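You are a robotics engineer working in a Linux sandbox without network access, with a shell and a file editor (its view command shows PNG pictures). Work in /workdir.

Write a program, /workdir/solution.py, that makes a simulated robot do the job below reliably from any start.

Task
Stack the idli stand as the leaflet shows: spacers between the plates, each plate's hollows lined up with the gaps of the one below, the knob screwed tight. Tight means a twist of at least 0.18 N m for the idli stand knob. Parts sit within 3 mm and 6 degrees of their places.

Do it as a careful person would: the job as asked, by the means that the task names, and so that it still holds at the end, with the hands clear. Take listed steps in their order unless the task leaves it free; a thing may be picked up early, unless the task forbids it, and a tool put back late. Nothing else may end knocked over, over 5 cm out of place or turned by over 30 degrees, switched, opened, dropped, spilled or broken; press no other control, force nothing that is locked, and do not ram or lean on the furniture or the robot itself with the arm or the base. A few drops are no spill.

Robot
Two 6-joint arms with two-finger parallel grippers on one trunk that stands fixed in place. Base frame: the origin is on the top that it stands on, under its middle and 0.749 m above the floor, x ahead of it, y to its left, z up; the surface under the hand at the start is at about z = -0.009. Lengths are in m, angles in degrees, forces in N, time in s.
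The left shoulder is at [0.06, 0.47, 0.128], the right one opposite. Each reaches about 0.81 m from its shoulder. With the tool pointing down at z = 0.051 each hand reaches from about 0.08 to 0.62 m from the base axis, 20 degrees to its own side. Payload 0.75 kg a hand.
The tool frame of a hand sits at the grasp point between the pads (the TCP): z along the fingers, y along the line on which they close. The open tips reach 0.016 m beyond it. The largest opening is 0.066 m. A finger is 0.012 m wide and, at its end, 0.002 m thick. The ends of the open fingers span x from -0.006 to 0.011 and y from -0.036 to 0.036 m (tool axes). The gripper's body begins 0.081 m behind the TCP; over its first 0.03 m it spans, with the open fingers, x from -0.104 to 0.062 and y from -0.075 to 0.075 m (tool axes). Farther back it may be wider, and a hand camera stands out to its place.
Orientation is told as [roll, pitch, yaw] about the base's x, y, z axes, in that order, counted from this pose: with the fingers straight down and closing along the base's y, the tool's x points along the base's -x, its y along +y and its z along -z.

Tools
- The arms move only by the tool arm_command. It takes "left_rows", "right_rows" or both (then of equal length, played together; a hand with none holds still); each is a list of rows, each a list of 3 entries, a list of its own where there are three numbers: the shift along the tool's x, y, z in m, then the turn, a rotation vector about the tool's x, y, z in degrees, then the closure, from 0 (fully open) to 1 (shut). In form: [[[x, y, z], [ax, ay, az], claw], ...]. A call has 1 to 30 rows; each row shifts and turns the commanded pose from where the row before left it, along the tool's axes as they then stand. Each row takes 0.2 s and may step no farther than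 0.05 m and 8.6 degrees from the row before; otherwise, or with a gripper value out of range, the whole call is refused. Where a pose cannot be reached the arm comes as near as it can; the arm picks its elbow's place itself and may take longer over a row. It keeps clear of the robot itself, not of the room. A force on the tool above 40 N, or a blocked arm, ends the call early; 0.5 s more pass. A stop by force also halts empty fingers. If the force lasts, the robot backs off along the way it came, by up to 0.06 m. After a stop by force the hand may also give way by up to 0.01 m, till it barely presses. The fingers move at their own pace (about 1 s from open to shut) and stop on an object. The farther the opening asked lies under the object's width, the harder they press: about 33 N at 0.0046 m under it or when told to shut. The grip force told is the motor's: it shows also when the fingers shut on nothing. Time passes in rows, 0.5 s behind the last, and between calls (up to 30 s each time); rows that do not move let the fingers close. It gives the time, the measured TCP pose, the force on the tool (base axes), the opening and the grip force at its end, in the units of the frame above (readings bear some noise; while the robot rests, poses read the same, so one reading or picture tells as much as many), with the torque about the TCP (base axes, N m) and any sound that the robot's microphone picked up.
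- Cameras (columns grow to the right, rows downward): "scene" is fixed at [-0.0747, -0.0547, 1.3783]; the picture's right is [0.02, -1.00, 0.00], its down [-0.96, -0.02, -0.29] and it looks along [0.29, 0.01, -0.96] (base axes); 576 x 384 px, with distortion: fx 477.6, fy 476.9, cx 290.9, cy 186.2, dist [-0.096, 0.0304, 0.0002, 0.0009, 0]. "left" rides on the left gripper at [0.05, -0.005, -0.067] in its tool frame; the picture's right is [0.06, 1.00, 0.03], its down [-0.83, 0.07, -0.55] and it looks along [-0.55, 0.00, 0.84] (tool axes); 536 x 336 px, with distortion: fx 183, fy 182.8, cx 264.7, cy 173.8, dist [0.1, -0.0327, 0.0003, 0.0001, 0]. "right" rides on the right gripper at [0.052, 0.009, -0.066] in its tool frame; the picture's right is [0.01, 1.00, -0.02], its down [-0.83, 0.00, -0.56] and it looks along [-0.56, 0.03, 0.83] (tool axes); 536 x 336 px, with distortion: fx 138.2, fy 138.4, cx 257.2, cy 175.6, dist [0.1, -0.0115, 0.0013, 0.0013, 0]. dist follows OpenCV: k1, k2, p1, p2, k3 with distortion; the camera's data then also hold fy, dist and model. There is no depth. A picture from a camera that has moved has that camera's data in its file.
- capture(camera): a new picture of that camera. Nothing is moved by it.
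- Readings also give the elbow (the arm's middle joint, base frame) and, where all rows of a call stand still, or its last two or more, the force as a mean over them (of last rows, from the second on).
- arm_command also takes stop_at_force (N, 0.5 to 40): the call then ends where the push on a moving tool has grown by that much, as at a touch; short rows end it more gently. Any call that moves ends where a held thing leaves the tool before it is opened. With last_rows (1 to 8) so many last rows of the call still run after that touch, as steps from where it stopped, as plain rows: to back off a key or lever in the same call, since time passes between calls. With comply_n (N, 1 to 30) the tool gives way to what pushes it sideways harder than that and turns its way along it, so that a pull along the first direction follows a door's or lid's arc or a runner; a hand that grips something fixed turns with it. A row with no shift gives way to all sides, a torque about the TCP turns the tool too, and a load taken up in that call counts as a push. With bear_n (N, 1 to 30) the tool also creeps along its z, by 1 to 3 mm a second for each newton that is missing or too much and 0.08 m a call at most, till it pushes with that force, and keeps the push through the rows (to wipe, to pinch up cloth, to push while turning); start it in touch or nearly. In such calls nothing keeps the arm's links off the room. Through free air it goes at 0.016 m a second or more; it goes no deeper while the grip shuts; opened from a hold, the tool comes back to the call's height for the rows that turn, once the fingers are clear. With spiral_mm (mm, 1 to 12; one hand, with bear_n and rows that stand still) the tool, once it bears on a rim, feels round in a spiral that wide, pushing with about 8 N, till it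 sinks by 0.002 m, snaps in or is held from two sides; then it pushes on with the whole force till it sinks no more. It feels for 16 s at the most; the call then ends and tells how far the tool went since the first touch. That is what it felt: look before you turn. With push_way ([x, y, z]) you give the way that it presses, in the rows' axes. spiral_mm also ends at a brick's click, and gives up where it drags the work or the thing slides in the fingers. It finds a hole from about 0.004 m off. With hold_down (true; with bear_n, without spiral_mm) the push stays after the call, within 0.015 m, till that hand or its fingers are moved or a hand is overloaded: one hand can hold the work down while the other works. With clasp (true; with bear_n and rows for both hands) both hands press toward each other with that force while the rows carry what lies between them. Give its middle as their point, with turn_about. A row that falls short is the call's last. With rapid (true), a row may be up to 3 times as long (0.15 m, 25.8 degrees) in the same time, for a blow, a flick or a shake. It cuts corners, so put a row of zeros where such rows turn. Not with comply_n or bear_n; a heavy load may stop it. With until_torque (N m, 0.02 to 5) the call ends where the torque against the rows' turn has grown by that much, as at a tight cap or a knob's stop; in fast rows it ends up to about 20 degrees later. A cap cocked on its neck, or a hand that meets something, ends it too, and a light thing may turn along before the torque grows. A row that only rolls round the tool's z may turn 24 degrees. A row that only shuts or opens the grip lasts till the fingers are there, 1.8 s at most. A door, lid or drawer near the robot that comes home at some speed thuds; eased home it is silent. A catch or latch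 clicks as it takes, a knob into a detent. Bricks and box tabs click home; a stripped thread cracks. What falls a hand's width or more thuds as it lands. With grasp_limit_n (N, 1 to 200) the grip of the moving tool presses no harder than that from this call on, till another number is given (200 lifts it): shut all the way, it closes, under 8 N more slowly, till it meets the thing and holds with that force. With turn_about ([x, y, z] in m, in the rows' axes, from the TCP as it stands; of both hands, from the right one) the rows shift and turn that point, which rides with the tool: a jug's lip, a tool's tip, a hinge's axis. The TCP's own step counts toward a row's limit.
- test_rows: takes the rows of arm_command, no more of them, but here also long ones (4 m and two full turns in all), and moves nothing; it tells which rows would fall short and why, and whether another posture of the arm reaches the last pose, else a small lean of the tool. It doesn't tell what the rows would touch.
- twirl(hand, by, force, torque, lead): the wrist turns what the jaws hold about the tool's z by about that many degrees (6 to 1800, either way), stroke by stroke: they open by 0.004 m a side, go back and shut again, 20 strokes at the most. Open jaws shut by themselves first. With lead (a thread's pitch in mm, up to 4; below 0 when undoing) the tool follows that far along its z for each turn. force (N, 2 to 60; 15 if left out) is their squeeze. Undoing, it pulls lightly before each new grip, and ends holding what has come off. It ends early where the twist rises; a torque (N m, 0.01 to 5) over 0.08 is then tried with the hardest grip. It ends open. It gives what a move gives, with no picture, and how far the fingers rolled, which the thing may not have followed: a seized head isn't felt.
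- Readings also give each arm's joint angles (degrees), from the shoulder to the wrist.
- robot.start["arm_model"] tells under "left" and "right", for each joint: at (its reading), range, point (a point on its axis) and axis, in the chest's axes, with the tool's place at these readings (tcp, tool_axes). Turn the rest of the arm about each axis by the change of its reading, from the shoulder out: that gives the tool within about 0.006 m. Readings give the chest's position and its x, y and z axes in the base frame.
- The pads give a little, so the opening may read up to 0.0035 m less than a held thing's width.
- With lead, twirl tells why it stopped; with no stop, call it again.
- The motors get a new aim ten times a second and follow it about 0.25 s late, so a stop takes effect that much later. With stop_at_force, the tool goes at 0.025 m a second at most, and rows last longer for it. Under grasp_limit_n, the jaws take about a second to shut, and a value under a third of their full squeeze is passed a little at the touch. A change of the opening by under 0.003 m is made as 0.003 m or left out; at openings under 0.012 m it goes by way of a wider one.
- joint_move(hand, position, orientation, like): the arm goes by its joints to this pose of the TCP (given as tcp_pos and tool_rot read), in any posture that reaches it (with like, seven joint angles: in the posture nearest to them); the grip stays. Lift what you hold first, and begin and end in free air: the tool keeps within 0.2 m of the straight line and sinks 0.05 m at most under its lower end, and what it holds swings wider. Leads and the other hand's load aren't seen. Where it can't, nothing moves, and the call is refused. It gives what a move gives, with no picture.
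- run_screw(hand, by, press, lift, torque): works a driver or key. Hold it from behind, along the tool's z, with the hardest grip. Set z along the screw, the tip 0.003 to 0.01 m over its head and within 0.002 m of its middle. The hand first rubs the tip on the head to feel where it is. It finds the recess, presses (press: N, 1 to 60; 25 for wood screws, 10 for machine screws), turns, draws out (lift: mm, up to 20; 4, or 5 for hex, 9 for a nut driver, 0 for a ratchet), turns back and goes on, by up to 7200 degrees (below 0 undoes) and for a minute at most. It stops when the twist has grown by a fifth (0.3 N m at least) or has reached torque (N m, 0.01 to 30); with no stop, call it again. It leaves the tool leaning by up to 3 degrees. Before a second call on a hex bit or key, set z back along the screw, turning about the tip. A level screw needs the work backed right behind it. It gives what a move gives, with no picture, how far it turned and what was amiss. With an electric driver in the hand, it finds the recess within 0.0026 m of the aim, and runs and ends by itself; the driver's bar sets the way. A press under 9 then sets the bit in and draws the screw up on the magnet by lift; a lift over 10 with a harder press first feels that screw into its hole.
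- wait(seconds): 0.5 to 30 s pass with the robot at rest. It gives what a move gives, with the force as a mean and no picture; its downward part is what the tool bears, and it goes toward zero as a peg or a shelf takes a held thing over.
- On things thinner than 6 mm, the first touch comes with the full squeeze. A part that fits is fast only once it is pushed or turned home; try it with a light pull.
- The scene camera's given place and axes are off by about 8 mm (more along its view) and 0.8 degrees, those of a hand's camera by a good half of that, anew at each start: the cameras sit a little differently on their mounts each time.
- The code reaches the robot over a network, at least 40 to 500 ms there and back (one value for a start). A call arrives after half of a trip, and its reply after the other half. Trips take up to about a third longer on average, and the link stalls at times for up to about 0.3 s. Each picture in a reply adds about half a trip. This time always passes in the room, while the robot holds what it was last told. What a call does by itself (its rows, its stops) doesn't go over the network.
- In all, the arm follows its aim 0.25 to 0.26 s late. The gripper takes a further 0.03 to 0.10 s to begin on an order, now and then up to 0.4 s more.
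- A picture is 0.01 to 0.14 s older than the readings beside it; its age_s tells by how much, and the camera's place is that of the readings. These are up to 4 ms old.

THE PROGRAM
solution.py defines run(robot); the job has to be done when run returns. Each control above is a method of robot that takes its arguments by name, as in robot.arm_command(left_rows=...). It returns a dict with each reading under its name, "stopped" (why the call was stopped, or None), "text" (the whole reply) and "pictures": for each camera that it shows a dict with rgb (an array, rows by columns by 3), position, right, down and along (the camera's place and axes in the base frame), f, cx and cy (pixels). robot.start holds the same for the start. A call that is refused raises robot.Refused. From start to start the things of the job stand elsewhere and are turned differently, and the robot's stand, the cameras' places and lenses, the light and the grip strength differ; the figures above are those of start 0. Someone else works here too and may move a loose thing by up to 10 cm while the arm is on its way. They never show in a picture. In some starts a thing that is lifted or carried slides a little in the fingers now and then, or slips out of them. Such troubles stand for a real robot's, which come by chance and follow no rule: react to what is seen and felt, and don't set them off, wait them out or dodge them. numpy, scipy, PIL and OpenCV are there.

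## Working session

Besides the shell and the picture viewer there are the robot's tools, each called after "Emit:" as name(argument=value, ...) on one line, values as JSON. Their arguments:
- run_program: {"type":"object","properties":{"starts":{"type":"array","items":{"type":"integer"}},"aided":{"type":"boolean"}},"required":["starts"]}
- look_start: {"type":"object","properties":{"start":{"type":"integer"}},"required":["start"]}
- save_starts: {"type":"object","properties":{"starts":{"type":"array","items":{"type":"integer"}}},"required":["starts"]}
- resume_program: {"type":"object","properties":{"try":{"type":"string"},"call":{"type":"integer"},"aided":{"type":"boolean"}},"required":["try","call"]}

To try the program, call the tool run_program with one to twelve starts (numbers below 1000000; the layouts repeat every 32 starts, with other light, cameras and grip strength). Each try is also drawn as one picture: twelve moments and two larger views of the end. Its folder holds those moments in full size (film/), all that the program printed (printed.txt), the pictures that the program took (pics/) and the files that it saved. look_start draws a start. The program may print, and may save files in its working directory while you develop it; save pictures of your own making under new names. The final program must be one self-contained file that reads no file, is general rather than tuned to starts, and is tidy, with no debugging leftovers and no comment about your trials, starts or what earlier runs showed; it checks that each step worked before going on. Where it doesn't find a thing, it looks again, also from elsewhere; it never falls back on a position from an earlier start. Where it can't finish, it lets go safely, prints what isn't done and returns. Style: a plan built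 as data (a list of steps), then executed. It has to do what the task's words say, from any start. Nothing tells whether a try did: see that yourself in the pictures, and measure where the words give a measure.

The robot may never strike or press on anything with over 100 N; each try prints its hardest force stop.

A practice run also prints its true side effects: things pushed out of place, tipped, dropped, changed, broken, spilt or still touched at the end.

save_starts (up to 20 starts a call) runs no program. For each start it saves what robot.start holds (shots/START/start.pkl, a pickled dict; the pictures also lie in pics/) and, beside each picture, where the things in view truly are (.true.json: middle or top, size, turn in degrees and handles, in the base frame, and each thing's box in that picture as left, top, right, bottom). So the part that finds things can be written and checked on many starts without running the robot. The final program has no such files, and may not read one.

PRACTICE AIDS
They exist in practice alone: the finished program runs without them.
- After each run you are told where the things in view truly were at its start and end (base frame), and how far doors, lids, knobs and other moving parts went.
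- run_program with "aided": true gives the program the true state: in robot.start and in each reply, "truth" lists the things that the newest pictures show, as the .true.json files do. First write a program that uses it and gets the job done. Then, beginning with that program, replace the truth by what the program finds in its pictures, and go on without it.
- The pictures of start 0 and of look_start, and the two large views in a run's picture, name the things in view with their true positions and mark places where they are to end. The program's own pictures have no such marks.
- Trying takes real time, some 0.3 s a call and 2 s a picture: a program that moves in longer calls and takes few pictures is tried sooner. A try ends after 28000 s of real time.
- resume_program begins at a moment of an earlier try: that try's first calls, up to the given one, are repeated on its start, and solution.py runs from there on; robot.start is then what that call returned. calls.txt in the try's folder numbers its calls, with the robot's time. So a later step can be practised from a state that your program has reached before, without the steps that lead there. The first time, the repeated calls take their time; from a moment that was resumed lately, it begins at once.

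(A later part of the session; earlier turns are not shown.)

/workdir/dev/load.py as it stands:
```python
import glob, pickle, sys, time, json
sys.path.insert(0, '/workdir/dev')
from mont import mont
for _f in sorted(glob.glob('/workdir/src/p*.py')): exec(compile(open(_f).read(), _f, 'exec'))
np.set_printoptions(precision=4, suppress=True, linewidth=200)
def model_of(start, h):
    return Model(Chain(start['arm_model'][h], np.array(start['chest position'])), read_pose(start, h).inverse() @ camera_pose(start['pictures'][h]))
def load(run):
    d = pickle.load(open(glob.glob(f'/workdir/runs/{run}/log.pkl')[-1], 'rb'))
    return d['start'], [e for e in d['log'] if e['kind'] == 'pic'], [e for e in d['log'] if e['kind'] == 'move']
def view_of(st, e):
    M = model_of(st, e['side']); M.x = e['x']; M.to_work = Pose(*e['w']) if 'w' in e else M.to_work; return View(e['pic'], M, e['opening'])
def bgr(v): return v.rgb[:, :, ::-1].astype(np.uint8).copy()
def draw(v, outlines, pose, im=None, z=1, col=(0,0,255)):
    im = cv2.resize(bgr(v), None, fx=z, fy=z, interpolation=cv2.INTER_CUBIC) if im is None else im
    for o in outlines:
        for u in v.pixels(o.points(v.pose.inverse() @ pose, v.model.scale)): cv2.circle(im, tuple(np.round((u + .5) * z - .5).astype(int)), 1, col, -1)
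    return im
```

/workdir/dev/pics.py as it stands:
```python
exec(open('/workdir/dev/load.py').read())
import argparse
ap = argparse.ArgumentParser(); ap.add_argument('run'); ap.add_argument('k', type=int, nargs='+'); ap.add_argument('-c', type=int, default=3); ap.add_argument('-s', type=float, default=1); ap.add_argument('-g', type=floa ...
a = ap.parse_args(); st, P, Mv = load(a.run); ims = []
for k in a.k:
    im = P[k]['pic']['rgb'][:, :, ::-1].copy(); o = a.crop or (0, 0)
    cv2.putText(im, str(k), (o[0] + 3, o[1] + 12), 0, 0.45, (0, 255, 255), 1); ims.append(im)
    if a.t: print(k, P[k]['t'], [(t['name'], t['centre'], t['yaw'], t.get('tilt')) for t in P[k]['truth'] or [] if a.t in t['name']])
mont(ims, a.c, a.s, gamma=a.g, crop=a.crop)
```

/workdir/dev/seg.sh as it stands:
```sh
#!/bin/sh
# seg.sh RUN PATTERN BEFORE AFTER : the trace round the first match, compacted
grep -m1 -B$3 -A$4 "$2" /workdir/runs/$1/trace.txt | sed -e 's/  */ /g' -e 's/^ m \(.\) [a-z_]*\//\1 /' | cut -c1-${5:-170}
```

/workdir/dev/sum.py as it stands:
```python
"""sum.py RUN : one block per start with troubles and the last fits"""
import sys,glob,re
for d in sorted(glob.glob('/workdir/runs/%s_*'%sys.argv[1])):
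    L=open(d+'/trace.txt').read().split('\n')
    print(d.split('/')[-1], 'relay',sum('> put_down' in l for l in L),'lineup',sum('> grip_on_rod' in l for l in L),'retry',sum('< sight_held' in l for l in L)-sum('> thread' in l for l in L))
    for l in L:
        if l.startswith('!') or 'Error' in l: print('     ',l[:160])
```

Emit:
run_program(starts=[114,117,131,146,118,119], aided=true)

```text
start 114: the program ran to its end; ended at 905 s after 808 calls; force stops 0; side effects: none; picture: runs/034_start114/film.png
truly, at the start (base frame, m): idli plate middle [0.249, 0.13, 0.014], turned 116.0 degrees; steel spacer middle [0.208, -0.023, 0.009], turned 12.0 degrees; idli plate middle [0.388, -0.339, 0.014], turned -55.0 degrees; steel spacer middle [0.207, -0.091, 0.009], turned 141.0 degrees; idli plate middle [0.369, -0.016, 0.014], turned -79.0 degrees; steel spacer middle [0.184, -0.307, 0.009], turned -38.0 degrees; idli plate middle [0.254, -0.494, 0.014], turned 4.0 degrees; idli stand knob middle [0.191, -0.353, 0.015], turned 55.0 degrees; idli stand foot middle [0.274, -0.186, 0.09], turned -88.0 degrees; blue work board middle [0.312, -0.184, 0.0], turned -88.0 degrees; idli stand leaflet middle [0.586, -0.176, 0.122], turned -88.0 degrees
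truly, at the end (base frame, m): idli plate middle [0.273, -0.186, 0.043], turned 90.0 degrees; idli plate middle [0.272, -0.185, 0.116], turned -91.0 degrees; idli plate middle [0.273, -0.186, 0.079], turned -46.0 degrees; steel spacer middle [0.272, -0.185, 0.135], turned 24.0 degrees; idli plate middle [0.273, -0.186, 0.153], turned 133.0 degrees; idli stand knob middle [0.273, -0.186, 0.177], turned -128.0 degrees; idli stand foot middle [0.273, -0.186, 0.09], turned -90.0 degrees; blue work board middle [0.312, -0.185, 0.0], turned -88.0 degrees; steel liner middle [0.603, -0.52, 0.024], turned -88.0 degrees; green checked napkin middle [0.223, -0.792, 0.009], its own corners [[0.333, -0.813, -0.008], [0.309, -0.714, -0.008], [0.132, -0.786, -0.008], [0.244, -0.906, -0.005]], 29% lying open
stack plate 4: stopped in row 5 (right hand): the held thing left the tool; the commanded pose is now the measured one
The stand is stacked and its knob is tight.

start 117: the program ran to its end; ended at 737 s after 639 calls; force stops 0; side effects: none; picture: runs/034_start117/film.png
truly, at the start (base frame, m): idli plate middle [0.306, 0.284, 0.021], turned -55.0 degrees; steel spacer middle [0.26, 0.159, 0.016], turned 0.0 degrees; idli plate middle [0.42, -0.18, 0.021], turned -29.0 degrees; steel spacer middle [0.25, 0.116, 0.016], turned -101.0 degrees; idli plate middle [0.407, 0.126, 0.021], turned -48.0 degrees; steel spacer middle [0.252, -0.143, 0.016], turned -132.0 degrees; idli plate middle [0.313, -0.336, 0.021], turned 27.0 degrees; idli stand knob middle [0.269, -0.192, 0.022], turned -95.0 degrees; idli stand foot middle [0.32, -0.023, 0.101], turned -89.0 degrees; blue work board middle [0.36, -0.023, 0.007], turned -89.0 degrees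; idli stand leaflet middle [0.638, 0.002, 0.125], turned -89.0 degrees
truly, at the end (base frame, m): idli plate middle [0.319, -0.025, 0.051], turned -90.0 degrees; idli plate middle [0.32, -0.025, 0.128], turned 0.0 degrees; steel spacer middle [0.319, -0.025, 0.109], turned -137.0 degrees; idli plate middle [0.32, -0.025, 0.09], turned -48.0 degrees; steel spacer middle [0.319, -0.025, 0.148], turned -103.0 degrees; idli plate middle [0.319, -0.026, 0.167], turned 44.0 degrees; idli stand knob middle [0.32, -0.025, 0.192], turned -160.0 degrees; green checked napkin middle [0.258, -0.628, 0.015], its own corners [[0.367, -0.652, -0.002], [0.346, -0.552, -0.002], [0.167, -0.62, -0.002], [0.276, -0.743, 0.0]], 29% lying open; red chapati box middle [0.617, -0.625, 0.029], turned -89.0 degrees
The stand is stacked and its knob is tight.

start 131: the program ran to its end; ended at 1108 s after 696 calls; force stops 0; side effects: none; picture: runs/034_start131/film.png
truly, at the start (base frame, m): idli plate middle [0.277, 0.268, 0.023], turned -14.0 degrees; steel spacer middle [0.253, 0.139, 0.018], turned 130.0 degrees; idli plate middle [0.448, -0.163, 0.023], turned 147.0 degrees; steel spacer middle [0.235, 0.048, 0.018], turned -125.0 degrees; idli plate middle [0.401, 0.132, 0.023], turned 76.0 degrees; steel spacer middle [0.242, -0.146, 0.018], turned 44.0 degrees; idli plate middle [0.305, -0.322, 0.023], turned -59.0 degrees; idli stand knob middle [0.276, -0.207, 0.024], turned 79.0 degrees; idli stand foot middle [0.323, -0.023, 0.1], turned -84.0 degrees; blue work board middle [0.361, -0.02, 0.009], turned -84.0 degrees; idli stand leaflet middle [0.634, 0.007, 0.132], turned -84.0 degrees
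truly, at the end (base frame, m): idli plate middle [0.323, -0.025, 0.052], turned 2.0 degrees; idli plate middle [0.323, -0.026, 0.126], turned -179.0 degrees; steel spacer middle [0.323, -0.026, 0.108], turned -155.0 degrees; idli plate middle [0.323, -0.025, 0.089], turned 46.0 degrees; steel spacer middle [0.323, -0.026, 0.145], turned 70.0 degrees; idli plate middle [0.323, -0.026, 0.164], turned -45.0 degrees; idli stand knob middle [0.323, -0.025, 0.188], turned -32.0 degrees; green checked napkin middle [0.311, -0.632, 0.018], its own corners [[0.422, -0.646, 0.0], [0.392, -0.548, 0.0], [0.219, -0.631, 0.0], [0.339, -0.745, 0.003]], 29% lying open
stack plate 2: the plate does not lie as it was seen
The stand is stacked and its knob is tight.

start 146: the program ran to its end; ended at 930 s after 736 calls; force stops 0; side effects: none; picture: runs/034_start146/film.png
truly, at the start (base frame, m): idli plate middle [0.249, 0.13, 0.014], turned 116.0 degrees; steel spacer middle [0.208, -0.023, 0.009], turned 12.0 degrees; idli plate middle [0.388, -0.339, 0.014], turned -55.0 degrees; steel spacer middle [0.207, -0.091, 0.009], turned 141.0 degrees; idli plate middle [0.369, -0.016, 0.014], turned -79.0 degrees; steel spacer middle [0.184, -0.307, 0.009], turned -38.0 degrees; idli plate middle [0.254, -0.494, 0.014], turned 4.0 degrees; idli stand knob middle [0.191, -0.353, 0.015], turned 55.0 degrees; steel liner middle [0.603, -0.52, 0.024], turned -88.0 degrees; idli stand foot middle [0.274, -0.186, 0.09], turned -88.0 degrees; blue work board middle [0.312, -0.184, 0.0], turned -88.0 degrees; idli stand leaflet middle [0.586, -0.176, 0.122], turned -88.0 degrees
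truly, at the end (base frame, m): idli plate middle [0.272, -0.188, 0.043], turned 90.0 degrees; steel spacer middle [0.272, -0.188, 0.061], turned 4.0 degrees; idli plate middle [0.272, -0.187, 0.116], turned -89.0 degrees; steel spacer middle [0.272, -0.187, 0.098], turned -155.0 degrees; idli plate middle [0.272, -0.187, 0.079], turned -44.0 degrees; steel spacer middle [0.272, -0.187, 0.135], turned 25.0 degrees; idli plate middle [0.272, -0.188, 0.153], turned 133.0 degrees; idli stand knob middle [0.272, -0.187, 0.177], turned -117.0 degrees; idli stand foot middle [0.272, -0.187, 0.09], turned -89.0 degrees; blue work board middle [0.311, -0.185, 0.0], turned -88.0 degrees; steel liner middle [0.603, -0.52, 0.024], turned -88.0 degrees; green checked napkin middle [0.223, -0.792, 0.009], its own corners [[0.333, -0.813, -0.008], [0.309, -0.714, -0.008], [0.132, -0.786, -0.008], [0.244, -0.906, -0.005]], 29% lying open
The stand is stacked and its knob is tight.

start 118: the program ran to its end; ended at 1059 s after 768 calls; force stops 0; side effects: none; picture: runs/034_start118/film.png
truly, at the start (base frame, m): idli plate middle [0.242, 0.157, 0.015], turned -69.0 degrees; steel spacer middle [0.208, 0.031, 0.01], turned 61.0 degrees; idli plate middle [0.401, -0.28, 0.015], turned 71.0 degrees; steel spacer middle [0.21, -0.022, 0.01], turned -151.0 degrees; idli plate middle [0.378, 0.035, 0.015], turned 92.0 degrees; steel spacer middle [0.226, -0.288, 0.01], turned -53.0 degrees; idli plate middle [0.281, -0.459, 0.015], turned 22.0 degrees; idli stand knob middle [0.264, -0.314, 0.016], turned -169.0 degrees; idli stand foot middle [0.29, -0.15, 0.094], turned -84.0 degrees; steel liner middle [0.643, -0.46, 0.024], turned -84.0 degrees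; blue work board middle [0.329, -0.146, 0.001], turned -84.0 degrees; idli stand leaflet middle [0.604, -0.116, 0.116], turned -84.0 degrees
truly, at the end (base frame, m): idli plate middle [0.288, -0.15, 0.083], turned -132.0 degrees; idli plate middle [0.289, -0.15, 0.121], turned 93.0 degrees; idli plate middle [0.289, -0.149, 0.045], turned 94.0 degrees; steel spacer middle [0.288, -0.15, 0.14], turned -21.0 degrees; idli plate middle [0.288, -0.149, 0.159], turned 48.0 degrees; idli stand knob middle [0.288, -0.15, 0.184], turned 83.0 degrees; green checked napkin middle [0.283, -0.758, 0.01], its own corners [[0.394, -0.771, -0.008], [0.364, -0.674, -0.008], [0.192, -0.758, -0.008], [0.312, -0.871, -0.005]], 29% lying open; idli stand foot middle [0.288, -0.15, 0.094], turned -87.0 degrees; blue work board middle [0.329, -0.146, 0.001], turned -84.0 degrees; steel liner middle [0.643, -0.46, 0.024], turned -84.0 degrees
stack plate 1: stopped in row 6 (right hand): the held thing left the tool; the commanded pose is now the measured one
stack plate 4: stopped in row 7 (right hand): the held thing left the tool; the commanded pose is now the measured one
The stand is stacked and its knob is tight.

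start 119: the program ran to its end; ended at 984 s after 719 calls; force stops 0; side effects: none; picture: runs/034_start119/film.png
truly, at the start (base frame, m): idli plate middle [0.342, 0.223, 0.02], turned -172.0 degrees; steel spacer middle [0.297, 0.083, 0.014], turned 79.0 degrees; idli plate middle [0.426, -0.255, 0.02], turned 113.0 degrees; steel spacer middle [0.286, 0.029, 0.014], turned -76.0 degrees; idli plate middle [0.434, 0.049, 0.02], turned -52.0 degrees; steel spacer middle [0.244, -0.206, 0.014], turned -15.0 degrees; idli plate middle [0.266, -0.388, 0.02], turned -125.0 degrees; idli stand knob middle [0.245, -0.254, 0.02], turned 90.0 degrees; idli stand foot middle [0.33, -0.085, 0.097], turned -95.0 degrees; blue work board middle [0.368, -0.089, 0.005], turned -95.0 degrees; steel liner middle [0.617, -0.457, 0.028], turned -95.0 degrees; idli stand leaflet middle [0.641, -0.112, 0.125], turned -95.0 degrees; green checked napkin middle [0.208, -0.681, 0.014], its own corners [[0.314, -0.715, -0.003], [0.303, -0.614, -0.003], [0.118, -0.664, -0.003], [0.215, -0.797, -0.001]], 29% lying open
truly, at the end (base frame, m): idli plate middle [0.327, -0.087, 0.16], turned -143.0 degrees; idli plate middle [0.327, -0.087, 0.086], turned 128.0 degrees; idli plate middle [0.328, -0.087, 0.048], turned -97.0 degrees; steel spacer middle [0.327, -0.087, 0.142], turned -56.0 degrees; idli plate middle [0.327, -0.087, 0.123], turned -96.0 degrees; idli stand knob middle [0.328, -0.086, 0.185], turned 125.0 degrees; green checked napkin middle [0.208, -0.681, 0.014], its own corners [[0.314, -0.715, -0.003], [0.303, -0.614, -0.003], [0.118, -0.664, -0.003], [0.215, -0.797, -0.001]], 29% lying open; steel liner middle [0.617, -0.457, 0.028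], turned -95.0 degrees; red chapati box middle [0.576, -0.714, 0.026], turned -93.0 degrees
The stand is stacked and its knob is tight.
```

```bash
cd /workdir && python dev/sum.py 034 && sh dev/seg.sh 034_start131 "TROUBLE" 12 3 200; grep "list_parts" runs/034_start131/trace.txt | sed -e 's/  */ /g' | cut -c1-420
```

```text
034_start114 relay 0 lineup 0 retry 0
      ! TROUBLE in pick stopped in row 5 (right hand): the held thing left the tool; the commanded pose is now the measured one
      ! AT [ -36. -307.  169.] plate
      ! LIES []
034_start117 relay 0 lineup 0 retry 0
034_start118 relay 0 lineup 0 retry 0
      ! TROUBLE in pick stopped in row 6 (right hand): the held thing left the tool; the commanded pose is now the measured one
      ! AT [-30. 277. 160.] plate
      ! LIES []
      ! TROUBLE in pick stopped in row 7 (right hand): the held thing left the tool; the commanded pose is now the measured one
      ! AT [ -50. -304.   72.] plate
      ! LIES []
034_start119 relay 1 lineup 1 retry 0
034_start131 relay 0 lineup 0 retry 0
      ! TROUBLE in pick the plate does not lie as it was seen
      ! AT [ 90. 150.  65.] None
      ! LIES []
034_start146 relay 0 lineup 0 retry 0
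 [pic 47 sight_rod call 175]
l sight_rod/go 308.5 [ -1.2 1.2 200. ] lead [-1.2 3.9 16.7] F [3.8, -9.4, 2.6] M 0.08 op 0.0659 
 [pic 48 sight_rod call 177]
l sight_rod/go 310.4 [ 29.1 26.2 200.5] lead [-0.4 3.9 16.1] F [4.0, -8.3, 2.2] M 0.07 op 0.0659 
 [pic 49 sight_rod call 179]
 < find_rod [0.2 2.2] d[ 0.8 -0.6] 0.52
> pick (left plate<[ 91.9 147.7 24. ] y-19.8 t0.0> score 2.8 askew 24 lean 30 reach 0.48) t 310.4
l travel/go 314.8 [ 87. 145.7 77.9] lead [2.3 3.3 0.3] F [1.3, -1.4, 2.9] M -0.02 op 0.037 
l feed/go 316.3 [ 89.6 149.6 65.4] lead [2. 2.7 1.2] F [0.4, -0.7, 2.6] M -0.02 op 0.037 
 [pic 50 pick call 182]
 < fit_outlines <[ 78. 129.8 23.5] y-19.9 t0.1> d[-13.9 -17.9 -0.6] [0.3 0.1 0.2]
 < fit_outlines <[ 80.5 131. 23.7] y-0.6 t0.2> d[-11.4 -16.7 -0.4] [0.2 0.1 0.2 0.3 0. 1. 0.2]
! TROUBLE in pick the plate does not lie as it was seen
PRINT stack plate 2: the plate does not lie as it was seen
! AT [ 90. 150. 65.] None
> make_safe () t 316.3
 < list_parts (plate<[-18.3 293.9 24. ] y-19.3 t0.0>, plate<[ 91.9 147.7 24. ] y-19.8 t0.0>, plate<[ 111. -150.9 24. ] y141.7 t0.0>, spacer<[-82.1 78.7 13.1] y0.0 t0.0>, spacer<[-54.1 166.7 13.1] y0.0 t0.0>, spacer<[ -92.1 -115.3 13.1] y0.0 t0.0>, knob<[ -66.1 -175.3 24.7] y0.0 t0.0>)
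 < list_parts (plate<[-18.3 293.9 24. ] y-19.3 t0.0>, plate<[ 91.9 147.7 24. ] y-19.8 t0.0>, plate<[ -46.1 -296.9 24.2] y-154.2 t0.0>, plate<[ 112.2 -152.1 24.2] y141.7 t0.0>, spacer<[-82.1 78.7 13.1] y0.0 t0.0>, spacer<[-54.1 166.7 13.1] y0.0 t0.0>, knob<[ -63.9 -180.8 24.8] y0.0 t0.0>, spacer<[ -91.9 -114.8 13.1] y0.0 t0.0>)
 < list_parts (plate<[ -45.8 -297.2 24.2] y-154.3 t0.0>, plate<[ 112.1 -152.4 24.2] y-38.4 t0.0>, plate<[ 89.2 117.7 24.8] y159.4 t0.4>, spacer<[ -91. -113.9 13.1] y0.0 t0.0>, spacer<[-81. 80.1 13.1] y0.0 t0.0>, knob<[ -65.1 -179.9 24.8] y0.0 t0.0>)
```

View /workdir/runs/034_start131/film.png

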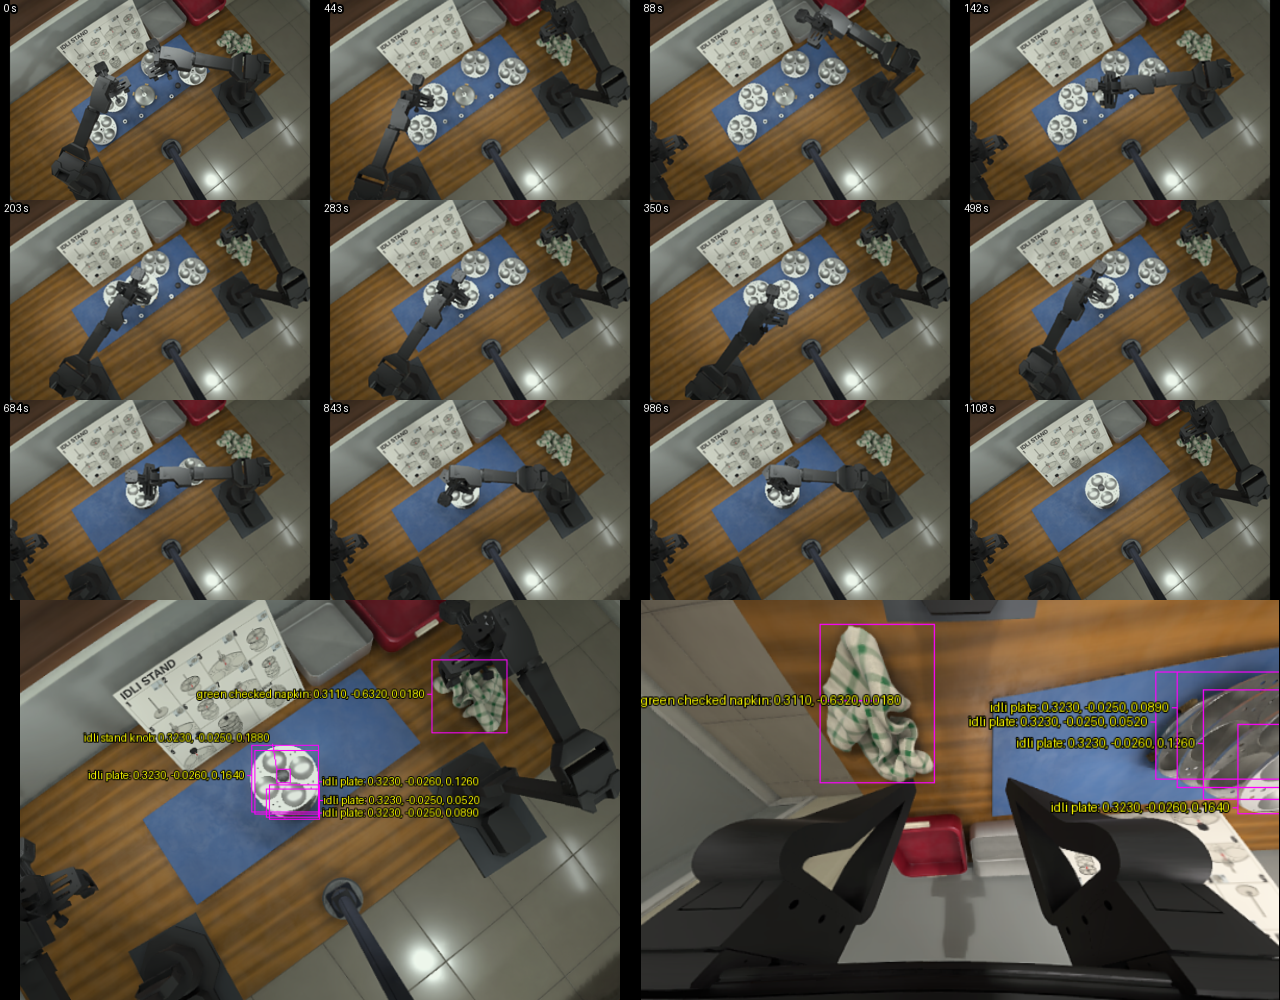

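Emit:
run_program(starts=[120,121,122,123,124,125], aided=true)

```text
start 120: the simulator could not run this start; take another

start 121: the simulator could not run this start; take another

start 122: the simulator could not run this start; take another

start 123: the simulator could not run this start; take another

start 124: the simulator could not run this start; take another

start 125: the simulator could not run this start; take another
```

```bash
cd /workdir && python dev/sum.py 035
```

```text
035_start120 relay 0 lineup 0 retry 0
035_start121 relay 0 lineup 0 retry 0
035_start122 relay 0 lineup 0 retry 0
035_start123 relay 0 lineup 0 retry 0
035_start124 relay 0 lineup 0 retry 0
      ! TROUBLE in calibrate the left hand does not see the foot on the board
      ! AT [274. 150.  76.] None
035_start125 relay 0 lineup 1 retry 0
      ! TROUBLE in pick stopped in row 1 (right hand): the held thing left the tool; the commanded pose is now the measured one
      ! AT [-68. 130.  60.] spacer
      ! LIES []
```

```bash
cd /workdir && free -m; dmesg 2>/dev/null | tail -3; ps aux --sort=-rss | head -5 | cut -c1-150; for d in runs/035_*; do echo $d $(ls $d | tr '\n' ' '); tail -n 2 $d/trace.txt | cut -c1-150; done; ls -la --time-style=full-iso runs/035_*/trace.txt | cut -c24-
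```

```text
               total        used        free      shared  buff/cache   available
Mem:            3984         361        3253          13         612        3622
Swap:              0           0           0
USER       PID %CPU %MEM    VSZ   RSS TTY      STAT START   TIME COMMAND
root         1  0.4  0.3  67488 14976 ?        S<Ll 09:12   2:47 /process_api --firecracker-init --addr 0.0.0.0:2024 --max-ws-buffer-size 32768 --bloc
agent    30389  0.0  0.1   7112  4236 ?        R    19:12   0:00 ps aux --sort=-rss
agent      449  0.0  0.0   6228  3704 ?        Ss   09:12   0:00 bash /dev/fd/3
runs/035_start120 pics printed.txt solution.py state1.pkl state2.pkl state3.pkl trace.txt
      m l thread/lower/go 344.7 [ -0.8   5.2 153. ] lead [4.  1.8 7. ] F [1.5, -4.3, 1.5] M 0.0 op 0.02   
      m l thread/lower/go 345.9 [ -0.8   5.4 145.6] lead [4.3 1.5 2.4] F [0.4, -3.1, 2.7] M -0.04 op 0.02   
runs/035_start121 pics printed.txt solution.py state1.pkl state2.pkl state3.pkl trace.txt
      m r thread/lower/go 353.1 [ -0.6  -5.6 203.7] lead [-0.6  2.6  5.2] F [2.7, 3.5, 2.0] M 0.0 op 0.0215   
      m r thread/lower/go 353.9 [ -0.   -4.9 204.1] lead [-0.8  2.3  2.7] F [2.6, 0.7, 2.5] M 0.05 op 0.0215   
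runs/035_start122 pics printed.txt solution.py state1.pkl state2.pkl state3.pkl state4.pkl trace.txt
  < sight_top_plate <[-0.6 -0.3 90.1] y-44.7 t0.1> want z 90.4 TRUE sp[315 -93  71]-9/0 pl[316 -92  89]-51/0 sp[315 -93 108]107/0 pl[316 -93  52]84/0 
  STATE 4 t 335.7
runs/035_start123 pics printed.txt solution.py state1.pkl state2.pkl state3.pkl trace.txt
      m r thread/lower/go 356.6 [ -3.5  -4.  111.5] lead [ 0.8  0.4 -1. ] F [-0.1, 1.5, 2.5] M -0.07 op 0.0211   
      m r add/release/open 357.7 [ -2.7  -5.1 110.9] lead [ 0.1  1.5 -0.4] F [0.7, 0.8, 2.7] M 0.02 op 0.0371   
runs/035_start124 pics printed.txt solution.py state1.pkl state2.pkl state3.pkl trace.txt
      m r pick/close_on/open 406.8 [-69.3 108.8  21.3] lead [-2.  -0.8 -1.6] F [0.6, 1.0, 3.2] M -0.02 op 0.0216   
      m r add/pick/go 409.0 [-69.4 104.5  56.2] lead [ 0.6  3.5 11.4] F [-1.3, 0.2, -3.7] M 0.02 op 0.0216   
runs/035_start125 pics printed.txt solution.py state1.pkl state2.pkl state3.pkl trace.txt
      m r survey/travel/go 391.1 [-34.1 214.2 240.4] lead [2.3 2.  9.6] F [-4.5, -7.6, -3.0] M -0.05 op 0.0659   
   [pic 65 survey call 312]
t 34048 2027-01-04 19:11:45.500070374 +0000 runs/035_start120/trace.txt
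t 32957 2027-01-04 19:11:46.370828733 +0000 runs/035_start121/trace.txt
t 35771 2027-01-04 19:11:46.296651227 +0000 runs/035_start122/trace.txt
t 34123 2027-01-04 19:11:45.822828713 +0000 runs/035_start123/trace.txt
t 33251 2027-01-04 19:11:45.514882124 +0000 runs/035_start124/trace.txt
t 38690 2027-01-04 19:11:45.010828684 +0000 runs/035_start125/trace.txt
```

Emit:
run_program(starts=[120,121,122,123,124,125], aided=true)

```text
start 120: the program ran to its end; ended at 797 s after 672 calls; force stops 0; side effects: none; picture: runs/036_start120/film.png
truly, at the start (base frame, m): idli plate middle [0.303, 0.245, 0.02], turned 106.0 degrees; steel spacer middle [0.259, 0.12, 0.014], turned 26.0 degrees; idli plate middle [0.392, -0.204, 0.02], turned 154.0 degrees; steel spacer middle [0.243, 0.066, 0.014], turned -153.0 degrees; idli plate middle [0.402, 0.073, 0.02], turned -20.0 degrees; steel spacer middle [0.232, -0.139, 0.014], turned 1.0 degrees; idli plate middle [0.272, -0.355, 0.02], turned -55.0 degrees; idli stand knob middle [0.251, -0.204, 0.02], turned -125.0 degrees; idli stand foot middle [0.303, -0.055, 0.094], turned -93.0 degrees; blue work board middle [0.34, -0.057, 0.006], turned -93.0 degrees; idli stand leaflet middle [0.614, -0.071, 0.131], turned -93.0 degrees; steel liner middle [0.602, -0.416, 0.029], turned -93.0 degrees
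truly, at the end (base frame, m): idli plate middle [0.301, -0.056, 0.047], turned 84.0 degrees; idli plate middle [0.302, -0.056, 0.12], turned 172.0 degrees; steel spacer middle [0.302, -0.056, 0.102], turned -124.0 degrees; idli plate middle [0.302, -0.056, 0.083], turned -52.0 degrees; steel spacer middle [0.301, -0.056, 0.138], turned 34.0 degrees; idli plate middle [0.302, -0.056, 0.156], turned -54.0 degrees; idli stand knob middle [0.302, -0.056, 0.179], turned 173.0 degrees; green checked napkin middle [0.2, -0.655, 0.015], its own corners [[0.308, -0.685, -0.003], [0.293, -0.585, -0.003], [0.11, -0.641, -0.003], [0.211, -0.771, 0.0]], 29% lying open; steel liner middle [0.602, -0.416, 0.029], turned -93.0 degrees; red chapati box middle [0.558, -0.674, 0.027], turned -93.0 degrees
The stand is stacked and its knob is tight.

start 121: the program ran to its end; ended at 977 s after 747 calls; force stops 0; side effects: none; picture: runs/036_start121/film.png
truly, at the start (base frame, m): idli plate middle [0.329, 0.241, 0.021], turned -60.0 degrees; steel spacer middle [0.281, 0.099, 0.016], turned 153.0 degrees; idli plate middle [0.414, -0.271, 0.021], turned -19.0 degrees; steel spacer middle [0.262, 0.01, 0.016], turned -50.0 degrees; idli plate middle [0.443, 0.048, 0.021], turned -141.0 degrees; steel spacer middle [0.255, -0.198, 0.016], turned -161.0 degrees; idli plate middle [0.25, -0.385, 0.021], turned 122.0 degrees; idli stand knob middle [0.255, -0.262, 0.022], turned 71.0 degrees; idli stand foot middle [0.325, -0.086, 0.1], turned -96.0 degrees; blue work board middle [0.364, -0.09, 0.007], turned -96.0 degrees; idli stand leaflet middle [0.638, -0.116, 0.128], turned -96.0 degrees; steel liner middle [0.61, -0.46, 0.032], turned -96.0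 degrees
truly, at the end (base frame, m): idli plate middle [0.324, -0.086, 0.166], turned -55.0 degrees; steel spacer middle [0.324, -0.086, 0.07], turned 136.0 degrees; idli plate middle [0.324, -0.086, 0.089], turned 37.0 degrees; steel spacer middle [0.325, -0.086, 0.108], turned 32.0 degrees; idli plate middle [0.324, -0.086, 0.051], turned 173.0 degrees; steel spacer middle [0.325, -0.086, 0.147], turned 164.0 degrees; idli plate middle [0.325, -0.086, 0.128], turned 171.0 degrees; idli stand knob middle [0.324, -0.085, 0.191], turned 80.0 degrees; green checked napkin middle [0.198, -0.681, 0.015], its own corners [[0.304, -0.716, -0.002], [0.294, -0.615, -0.002], [0.108, -0.663, -0.002], [0.204, -0.797, 0.0]], 29% lying open; steel liner middle [0.61, -0.46, 0.032], turned -96.0 degrees; red chapati box middle [0.555, -0.716, 0.03], turned -96.0 degrees
The stand is stacked and its knob is tight.

start 122: the program ran to its end; ended at 796 s after 679 calls; force stops 0; side effects: none; picture: runs/036_start122/film.png
truly, at the start (base frame, m): idli plate middle [0.348, 0.2, 0.023], turned 142.0 degrees; steel spacer middle [0.29, 0.102, 0.018], turned 23.0 degrees; idli plate middle [0.395, -0.243, 0.023], turned -101.0 degrees; steel spacer middle [0.273, 0.028, 0.018], turned 39.0 degrees; idli plate middle [0.418, 0.043, 0.023], turned 124.0 degrees; steel spacer middle [0.252, -0.18, 0.018], turned -85.0 degrees; idli plate middle [0.284, -0.375, 0.023], turned -14.0 degrees; idli stand knob middle [0.207, -0.246, 0.024], turned -165.0 degrees; idli stand foot middle [0.317, -0.091, 0.1], turned -97.0 degrees; blue work board middle [0.355, -0.096, 0.009], turned -97.0 degrees; idli stand leaflet middle [0.628, -0.127, 0.135],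 turned -97.0 degrees; steel liner middle [0.593, -0.471, 0.032], turned -97.0 degrees
truly, at the end (base frame, m): idli plate middle [0.314, -0.092, 0.164], turned -144.0 degrees; idli plate middle [0.314, -0.092, 0.089], turned -53.0 degrees; idli plate middle [0.314, -0.092, 0.052], turned 82.0 degrees; idli plate middle [0.313, -0.092, 0.127], turned -9.0 degrees; idli stand knob middle [0.314, -0.091, 0.188], turned 0.0 degrees; green checked napkin middle [0.177, -0.683, 0.018], its own corners [[0.283, -0.721, 0.0], [0.274, -0.619, 0.0], [0.088, -0.664, 0.0], [0.181, -0.8, 0.003]], 29% lying open; steel liner middle [0.593, -0.471, 0.032], turned -97.0 degrees; red chapati box middle [0.534, -0.725, 0.03], turned -97.0 degrees
The stand is stacked and its knob is tight.

start 123: the program ran to its end; ended at 854 s after 656 calls; force stops 0; side effects: none; picture: runs/036_start123/film.png
truly, at the start (base frame, m): idli plate middle [0.247, 0.201, 0.019], turned -134.0 degrees; steel spacer middle [0.221, 0.075, 0.014], turned 134.0 degrees; idli plate middle [0.417, -0.268, 0.019], turned 78.0 degrees; steel spacer middle [0.231, 0.004, 0.014], turned -3.0 degrees; idli plate middle [0.385, 0.048, 0.019], turned -38.0 degrees; steel spacer middle [0.223, -0.231, 0.014], turned 64.0 degrees; idli plate middle [0.288, -0.397, 0.019], turned -80.0 degrees; idli stand knob middle [0.241, -0.3, 0.02], turned -1.0 degrees; idli stand foot middle [0.294, -0.108, 0.096], turned -85.0 degrees; blue work board middle [0.333, -0.105, 0.005], turned -85.0 degrees; idli stand leaflet middle [0.605, -0.082, 0.119], turned -85.0 degrees
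truly, at the end (base frame, m): idli plate middle [0.293, -0.109, 0.16], turned -133.0 degrees; steel spacer middle [0.293, -0.109, 0.067], turned 115.0 degrees; idli plate middle [0.293, -0.109, 0.085], turned 138.0 degrees; steel spacer middle [0.293, -0.109, 0.104], turned 54.0 degrees; idli plate middle [0.293, -0.11, 0.048], turned 2.0 degrees; steel spacer middle [0.293, -0.109, 0.141], turned 96.0 degrees; idli plate middle [0.293, -0.11, 0.123], turned -88.0 degrees; idli stand knob middle [0.293, -0.109, 0.185], turned -4.0 degrees; green checked napkin middle [0.275, -0.716, 0.014], its own corners [[0.386, -0.731, -0.004], [0.357, -0.634, -0.004], [0.184, -0.714, -0.004], [0.302, -0.829, -0.001]], 29% lying open; idli stand foot middle [0.293, -0.109, 0.096], turned -87.0 degrees; steel liner middle [0.641, -0.425, 0.029], turned -85.0 degrees
The stand is stacked and its knob is tight.

start 124: the program ran to its end; ended at 1005 s after 725 calls; force stops 0; side effects: none; picture: runs/036_start124/film.png
truly, at the start (base frame, m): idli plate middle [0.271, 0.147, 0.018], turned 46.0 degrees; steel spacer middle [0.224, 0.028, 0.012], turned 153.0 degrees; idli plate middle [0.41, -0.297, 0.018], turned 163.0 degrees; steel spacer middle [0.228, -0.055, 0.012], turned -129.0 degrees; idli plate middle [0.387, 0.014, 0.018], turned -75.0 degrees; steel spacer middle [0.225, -0.278, 0.012], turned -44.0 degrees; idli plate middle [0.316, -0.467, 0.018], turned -2.0 degrees; idli stand knob middle [0.254, -0.331, 0.018], turned 141.0 degrees; idli stand foot middle [0.3, -0.158, 0.097], turned -86.0 degrees; blue work board middle [0.34, -0.155, 0.003], turned -86.0 degrees; idli stand leaflet middle [0.614, -0.136, 0.129], turned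 -86.0 degrees; steel liner middle [0.643, -0.48, 0.027], turned -86.0 degrees
truly, at the end (base frame, m): idli plate middle [0.3, -0.158, 0.047], turned -1.0 degrees; steel spacer middle [0.3, -0.158, 0.066], turned 124.0 degrees; idli plate middle [0.301, -0.159, 0.124], turned 178.0 degrees; steel spacer middle [0.3, -0.159, 0.105], turned -79.0 degrees; idli plate middle [0.301, -0.159, 0.086], turned -46.0 degrees; steel spacer middle [0.3, -0.159, 0.143], turned -14.0 degrees; idli plate middle [0.3, -0.159, 0.162], turned 43.0 degrees; idli stand knob middle [0.301, -0.159, 0.188], turned 175.0 degrees; idli stand foot middle [0.3, -0.159, 0.097], turned -91.0 degrees; green checked napkin middle [0.273, -0.766, 0.011], its own corners [[0.384, -0.783, -0.006], [0.357, -0.685, -0.006], [0.182, -0.763, -0.006], [0.298, -0.879, -0.003]], 29% lying open; blue work board middle [0.34, -0.155, 0.003], turned -86.0 degrees; steel liner middle [0.643, -0.48, 0.027], turned -86.0 degrees
calibrate the left arm: the left hand does not see the foot on the board
The stand is stacked and its knob is tight.

start 125: the program ran to its end; ended at 1814 s after 1247 calls; force stops 0; side effects: none; picture: runs/036_start125/film.png
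truly, at the start (base frame, m): idli plate middle [0.281, 0.128, 0.016], turned 48.0 degrees; steel spacer middle [0.25, -0.014, 0.011], turned 12.0 degrees; idli plate middle [0.413, -0.324, 0.016], turned 146.0 degrees; steel spacer middle [0.245, -0.057, 0.011], turned 162.0 degrees; idli plate middle [0.379, -0.027, 0.016], turned -143.0 degrees; steel spacer middle [0.252, -0.315, 0.011], turned 101.0 degrees; idli plate middle [0.286, -0.503, 0.016], turned 83.0 degrees; idli stand knob middle [0.255, -0.379, 0.017], turned -177.0 degrees; idli stand foot middle [0.313, -0.189, 0.095], turned -88.0 degrees; blue work board middle [0.352, -0.188, 0.001], turned -88.0 degrees; idli stand leaflet middle [0.627, -0.18, 0.128], turned -88.0 degrees; steel liner middle [0.641, -0.525, 0.025], turned -88.0 degrees; green checked napkin middle [0.259, -0.794, 0.01], its own corners [[0.369, -0.816, -0.007], [0.346, -0.717, -0.007], [0.168, -0.787, -0.007], [0.28, -0.909, -0.005]], 29% lying open
truly, at the end (base frame, m): idli plate middle [0.311, -0.19, 0.045], turned 1.0 degrees; steel spacer middle [0.311, -0.189, 0.064], turned 7.0 degrees; idli plate middle [0.311, -0.189, 0.122], turned 91.0 degrees; steel spacer middle [0.311, -0.19, 0.141], turned 167.0 degrees; idli plate middle [0.311, -0.189, 0.083], turned -134.0 degrees; steel spacer middle [0.311, -0.189, 0.103], turned 140.0 degrees; idli plate middle [0.311, -0.19, 0.16], turned 135.0 degrees; idli stand knob middle [0.311, -0.189, 0.185], turned 138.0 degrees; idli stand foot middle [0.311, -0.189, 0.095], turned -89.0 degrees; blue work board middle [0.352, -0.188, 0.001], turned -88.0 degrees; green checked napkin middle [0.259, -0.794, 0.01], its own corners [[0.369, -0.816, -0.007], [0.346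, -0.717, -0.007], [0.168, -0.787, -0.007], [0.28, -0.909, -0.005]], 29% lying open; steel liner middle [0.641, -0.525, 0.025], turned -88.0 degrees
stack spacer 1: stopped in row 7 (right hand): the held thing left the tool; the commanded pose is now the measured one
The stand is stacked and its knob is tight.
```

```bash
cd /workdir && python dev/sum.py 036
```

```text
036_start120 relay 0 lineup 0 retry 0
036_start121 relay 1 lineup 0 retry 0
036_start122 relay 1 lineup 0 retry 0
036_start123 relay 1 lineup 0 retry 0
036_start124 relay 0 lineup 0 retry 0
      ! TROUBLE in calibrate the left hand does not see the foot on the board
      ! AT [274. 149.  75.] None
036_start125 relay 1 lineup 0 retry 0
      ! TROUBLE in pick stopped in row 7 (right hand): the held thing left the tool; the commanded pose is now the measured one
      ! AT [-60. 169.  55.] spacer
      ! LIES []
      ! LIES []
      ! LIES []
```

```bash
cd /workdir && grep -n "^>\|^!\|find_fallen\|list_parts\|PRINT" runs/036_start125/trace.txt | sed -e 's/  */ /g' -e 's/ y[-0-9.]* t0.0>/>/g' | cut -c1-230 | sed -n 5,62p
```

```text
70:> add (plate, 0) t 103.6
78:> pick (right plate<[-21.9 314.4 24.7]> score 2.2 askew 0 lean 30 reach 0.64) t 112.5
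98:> thread (0.3754, 0) t 131.9
137:> add (spacer, 1) t 166.7
151:> pick (right spacer<[-56.9 173.8 13.4]> score 3.7 askew 24 lean 30 reach 0.49) t 173.7
166:! TROUBLE in pick stopped in row 7 (right hand): the held thing left the tool; the commanded pose is now the measured one
167:PRINT stack spacer 1: stopped in row 7 (right hand): the held thing left the tool; the commanded pose is now the measured one
168:! AT [-60. 169. 55.] spacer
169:> make_safe () t 188.6
175:> add (spacer, 1) t 200.9
176:! LIES []
177:> take_stock (spacer) t 200.9
218: < find_fallen (0.7523, <[ -64.3 -124.2 13.4]>) views 3
225: < find_fallen (0.2265, <[-69.3 114.3 5.4]>) views 3
232: < find_fallen (0.7332, <[-61.8 171.2 13.4]>) views 3
239: < find_fallen (0.07847, <[-56.4 144.8 7.1] y0.0 t90.0>) views 3
240: < list_parts (plate<[ 71.1 159.5 24.7]>, plate<[ 97.3 -137.5 24.7]>, plate<[ -35.1 -313. 24.7]>, spacer<[ -64.3 -124.2 13.4]>, spacer<[-61.8 171.2 13.4]>, knob<[ -61.8 -189.3 25.4]>)
241:> search_plates (spacer) t 319.5
248: < find_fallen (0.352, <[31.1 26. 55.7] y0.0 t90.0>) views 3
249: < find_fallen (0.33, <[28.4 36. 55.7] y0.0 t90.0>) views 3
250: < find_fallen (0.3304, <[28.7 36.3 54.2] y0.0 t90.0>) views 3
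251: < find_fallen (0.3275, <[-38.1 25.4 58.1]>) views 3
252: < find_fallen (0.3113, <[-47.5 25.7 51.7] y0.0 t90.0>) views 3
253: < find_fallen (0.2904, <[-21.8 -6.2 51.7] y0.0 t90.0>) views 3
254: < find_fallen (0.2423, <[-15.1 -30.2 54.1]>) views 3
255: < find_fallen (0.2894, <[ 35. -17.5 51.7] y0.0 t90.0>) views 3
262: < find_fallen (0.2505, <[28.4 16.2 45.7] y0.0 t90.0>) views 3
269: < find_fallen (0.2924, <[ 88.4 190.7 22.8] y0.0 t90.0>) views 3
270: < find_fallen (0.3214, <[ 87.6 191.4 22.8] y0.0 t90.0>) views 3
271: < find_fallen (0.3231, <[ 75.8 201.8 28.6]>) views 3
272: < find_fallen (0.3045, <[ 51.3 218.4 22.3] y0.0 t90.0>) views 3
273: < find_fallen (0.2328, <[ 44.6 134.5 26.3] y0.0 t90.0>) views 3
274: < find_fallen (0.2083, <[ 31.7 151.9 22.3] y0.0 t90.0>) views 3
275: < find_fallen (0.2186, <[84.7 91.9 26.3] y0.0 t90.0>) views 3
276: < find_fallen (0.2704, <[120.5 146. 22.3] y0.0 t90.0>) views 3
284: < find_fallen (0.2292, <[ 72.6 209.5 15.3] y0.0 t90.0>) views 3
292: < find_fallen (0.2757, <[ 135.2 -134.2 25.8] y0.0 t90.0>) views 3
293: < find_fallen (0.2357, <[ 115.4 -124.6 22.3] y0.0 t90.0>) views 3
294: < find_fallen (0.2624, <[ 90.1 -98.1 25.8] y0.0 t90.0>) views 3
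295: < find_fallen (0.2619, <[ 63.1 -103.3 22.8] y0.0 t90.0>) views 3
296: < find_fallen (0.2638, <[ 70.3 -144.2 26.1]>) views 3
297: < find_fallen (0.2549, <[ 70.1 -144.9 25.6]>) views 3
298: < find_fallen (0.2942, <[ 107. -157.4 22.8] y0.0 t90.0>) views 3
299: < find_fallen (0.2999, <[ 106.1 -171.3 22.3] y0.0 t90.0>) views 3
306: < find_fallen (0.3062, <[ -10.6 -283.9 24.8] y0.0 t90.0>) views 3
307: < find_fallen (0.3382, <[ -13. -258.6 26.3] y0.0 t90.0>) views 3
308: < find_fallen (0.339, <[ -9.5 -271.1 26.3] y0.0 t90.0>) views 3
309: < find_fallen (0.2713, <[ -61. -282.3 22.8] y0.0 t90.0>) views 3
310: < find_fallen (0.2552, <[ -66.6 -312.7 22.8] y0.0 t90.0>) views 3
311: < find_fallen (0.3442, <[ -54.8 -342.6 27.1]>) views 3
312: < find_fallen (0.3486, <[ -54.7 -342.9 28.1]>) views 3
313: < find_fallen (0.351, <[ -10.9 -355. 24.6]>) views 3
320: < find_fallen (0.2898, <[ -16.8 -369.2 22.8] y0.0 t90.0>) views 3
321:> take_stock (spacer) t 440.8
362: < find_fallen (0.7388, <[ -64.4 -124. 12.9]>) views 3
369: < find_fallen (0.7421, <[-61.9 171. 13.9]>) views 3
370: < list_parts (plate<[ -35.3 -313.5 24.7]>, plate<[ 70.6 159. 24.7]>, plate<[ 97.4 -138.1 24.7]>, spacer<[ -64.4 -124. 13.4]>, spacer<[-61.9 171. 13.4]>, knob<[ -62.9 -188.5 25.4]>)
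371:> search_plates (spacer) t 531.4
```

```bash
cd /workdir && grep -n "^>\|^!\|list_parts\|PRINT" runs/036_start125/trace.txt | sed -e 's/  */ /g' -e 's/ y[-0-9.]* t0.0>/>/g' | cut -c1-270 | awk -F: '$1<70 || $1>371' | head -24; sed -n 219,224p runs/036_start125/trace.txt | grep pic; python dev/pics.py 036_start125 0 1 2 3 4 5 6 7 8 -c 3 -s 0.75
```

```text
3:> calibrate (left) t 0.0
31: < list_parts (plate<[-21.9 314.4 24.7]>, plate<[ 71.5 156. 24.7]>, spacer<[-56.9 173.8 13.4]>, spacer<[-62.9 129.8 13.4]>)
33:> calibrate (right) t 42.6
68: < list_parts (plate<[-21.9 314.4 24.7]>, plate<[ 97.7 -137.8 24.7]>, plate<[ 70.7 159.2 24.7]>, plate<[ -35.4 -313.2 24.7]>, spacer<[ -63.6 -125.2 13.4]>, spacer<[-56.9 173.8 13.4]>, spacer<[-62.9 129.8 13.4]>, knob<[ -61.6 -189.2 25.4]>)
466:> pick (right spacer<[-61.9 171. 13.4]> score 3.8 askew -24 lean 30 reach 0.49) t 667.3
484:> thread (0.4652, None) t 685.8
517:> add (plate, 2) t 716.9
531:> pick (right plate<[ 70.6 159. 24.7]> score 3.4 askew -16 lean 30 reach 0.54) t 724.3
551:> thread (0.8189, 0.7854) t 743.2
588:> add (spacer, 3) t 773.4
590:! LIES []
591:> take_stock (spacer) t 777.2
633: < list_parts (plate<[ -35.2 -313.3 24.7]>, plate<[ 97.4 -137.6 24.7]>, spacer<[ -64.2 -124.4 13.4]>, knob<[ -62.7 -189.5 25.4]>)
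634:> search_plates (spacer) t 848.6
691:> take_stock (spacer) t 923.6
733: < list_parts (plate<[ -35.1 -313.5 24.7]>, plate<[ 97.5 -137.6 24.7]>, spacer<[ -64.1 -124.2 13.4]>, knob<[ -62.1 -188.2 25.4]>)
734:> search_plates (spacer) t 1000.8
804:> pick (right spacer<[ -64.1 -124.2 13.4]> score 3.8 askew -32 lean 30 reach 0.25) t 1087.6
822:> thread (0.8172, None) t 1106.6
849:> add (plate, 4) t 1131.0
863:> pick (right plate<[ 97.5 -137.6 24.7]> score 3.3 askew 56 lean 30 reach 0.38) t 1138.1
882:> thread (0.3923, 1.571) t 1156.5
915:> add (spacer, 5) t 1181.9
917:! LIES []
   [pic 61 look_round call 180]
   [pic 62 look_round call 182]
   [pic 63 look_round call 184]
```

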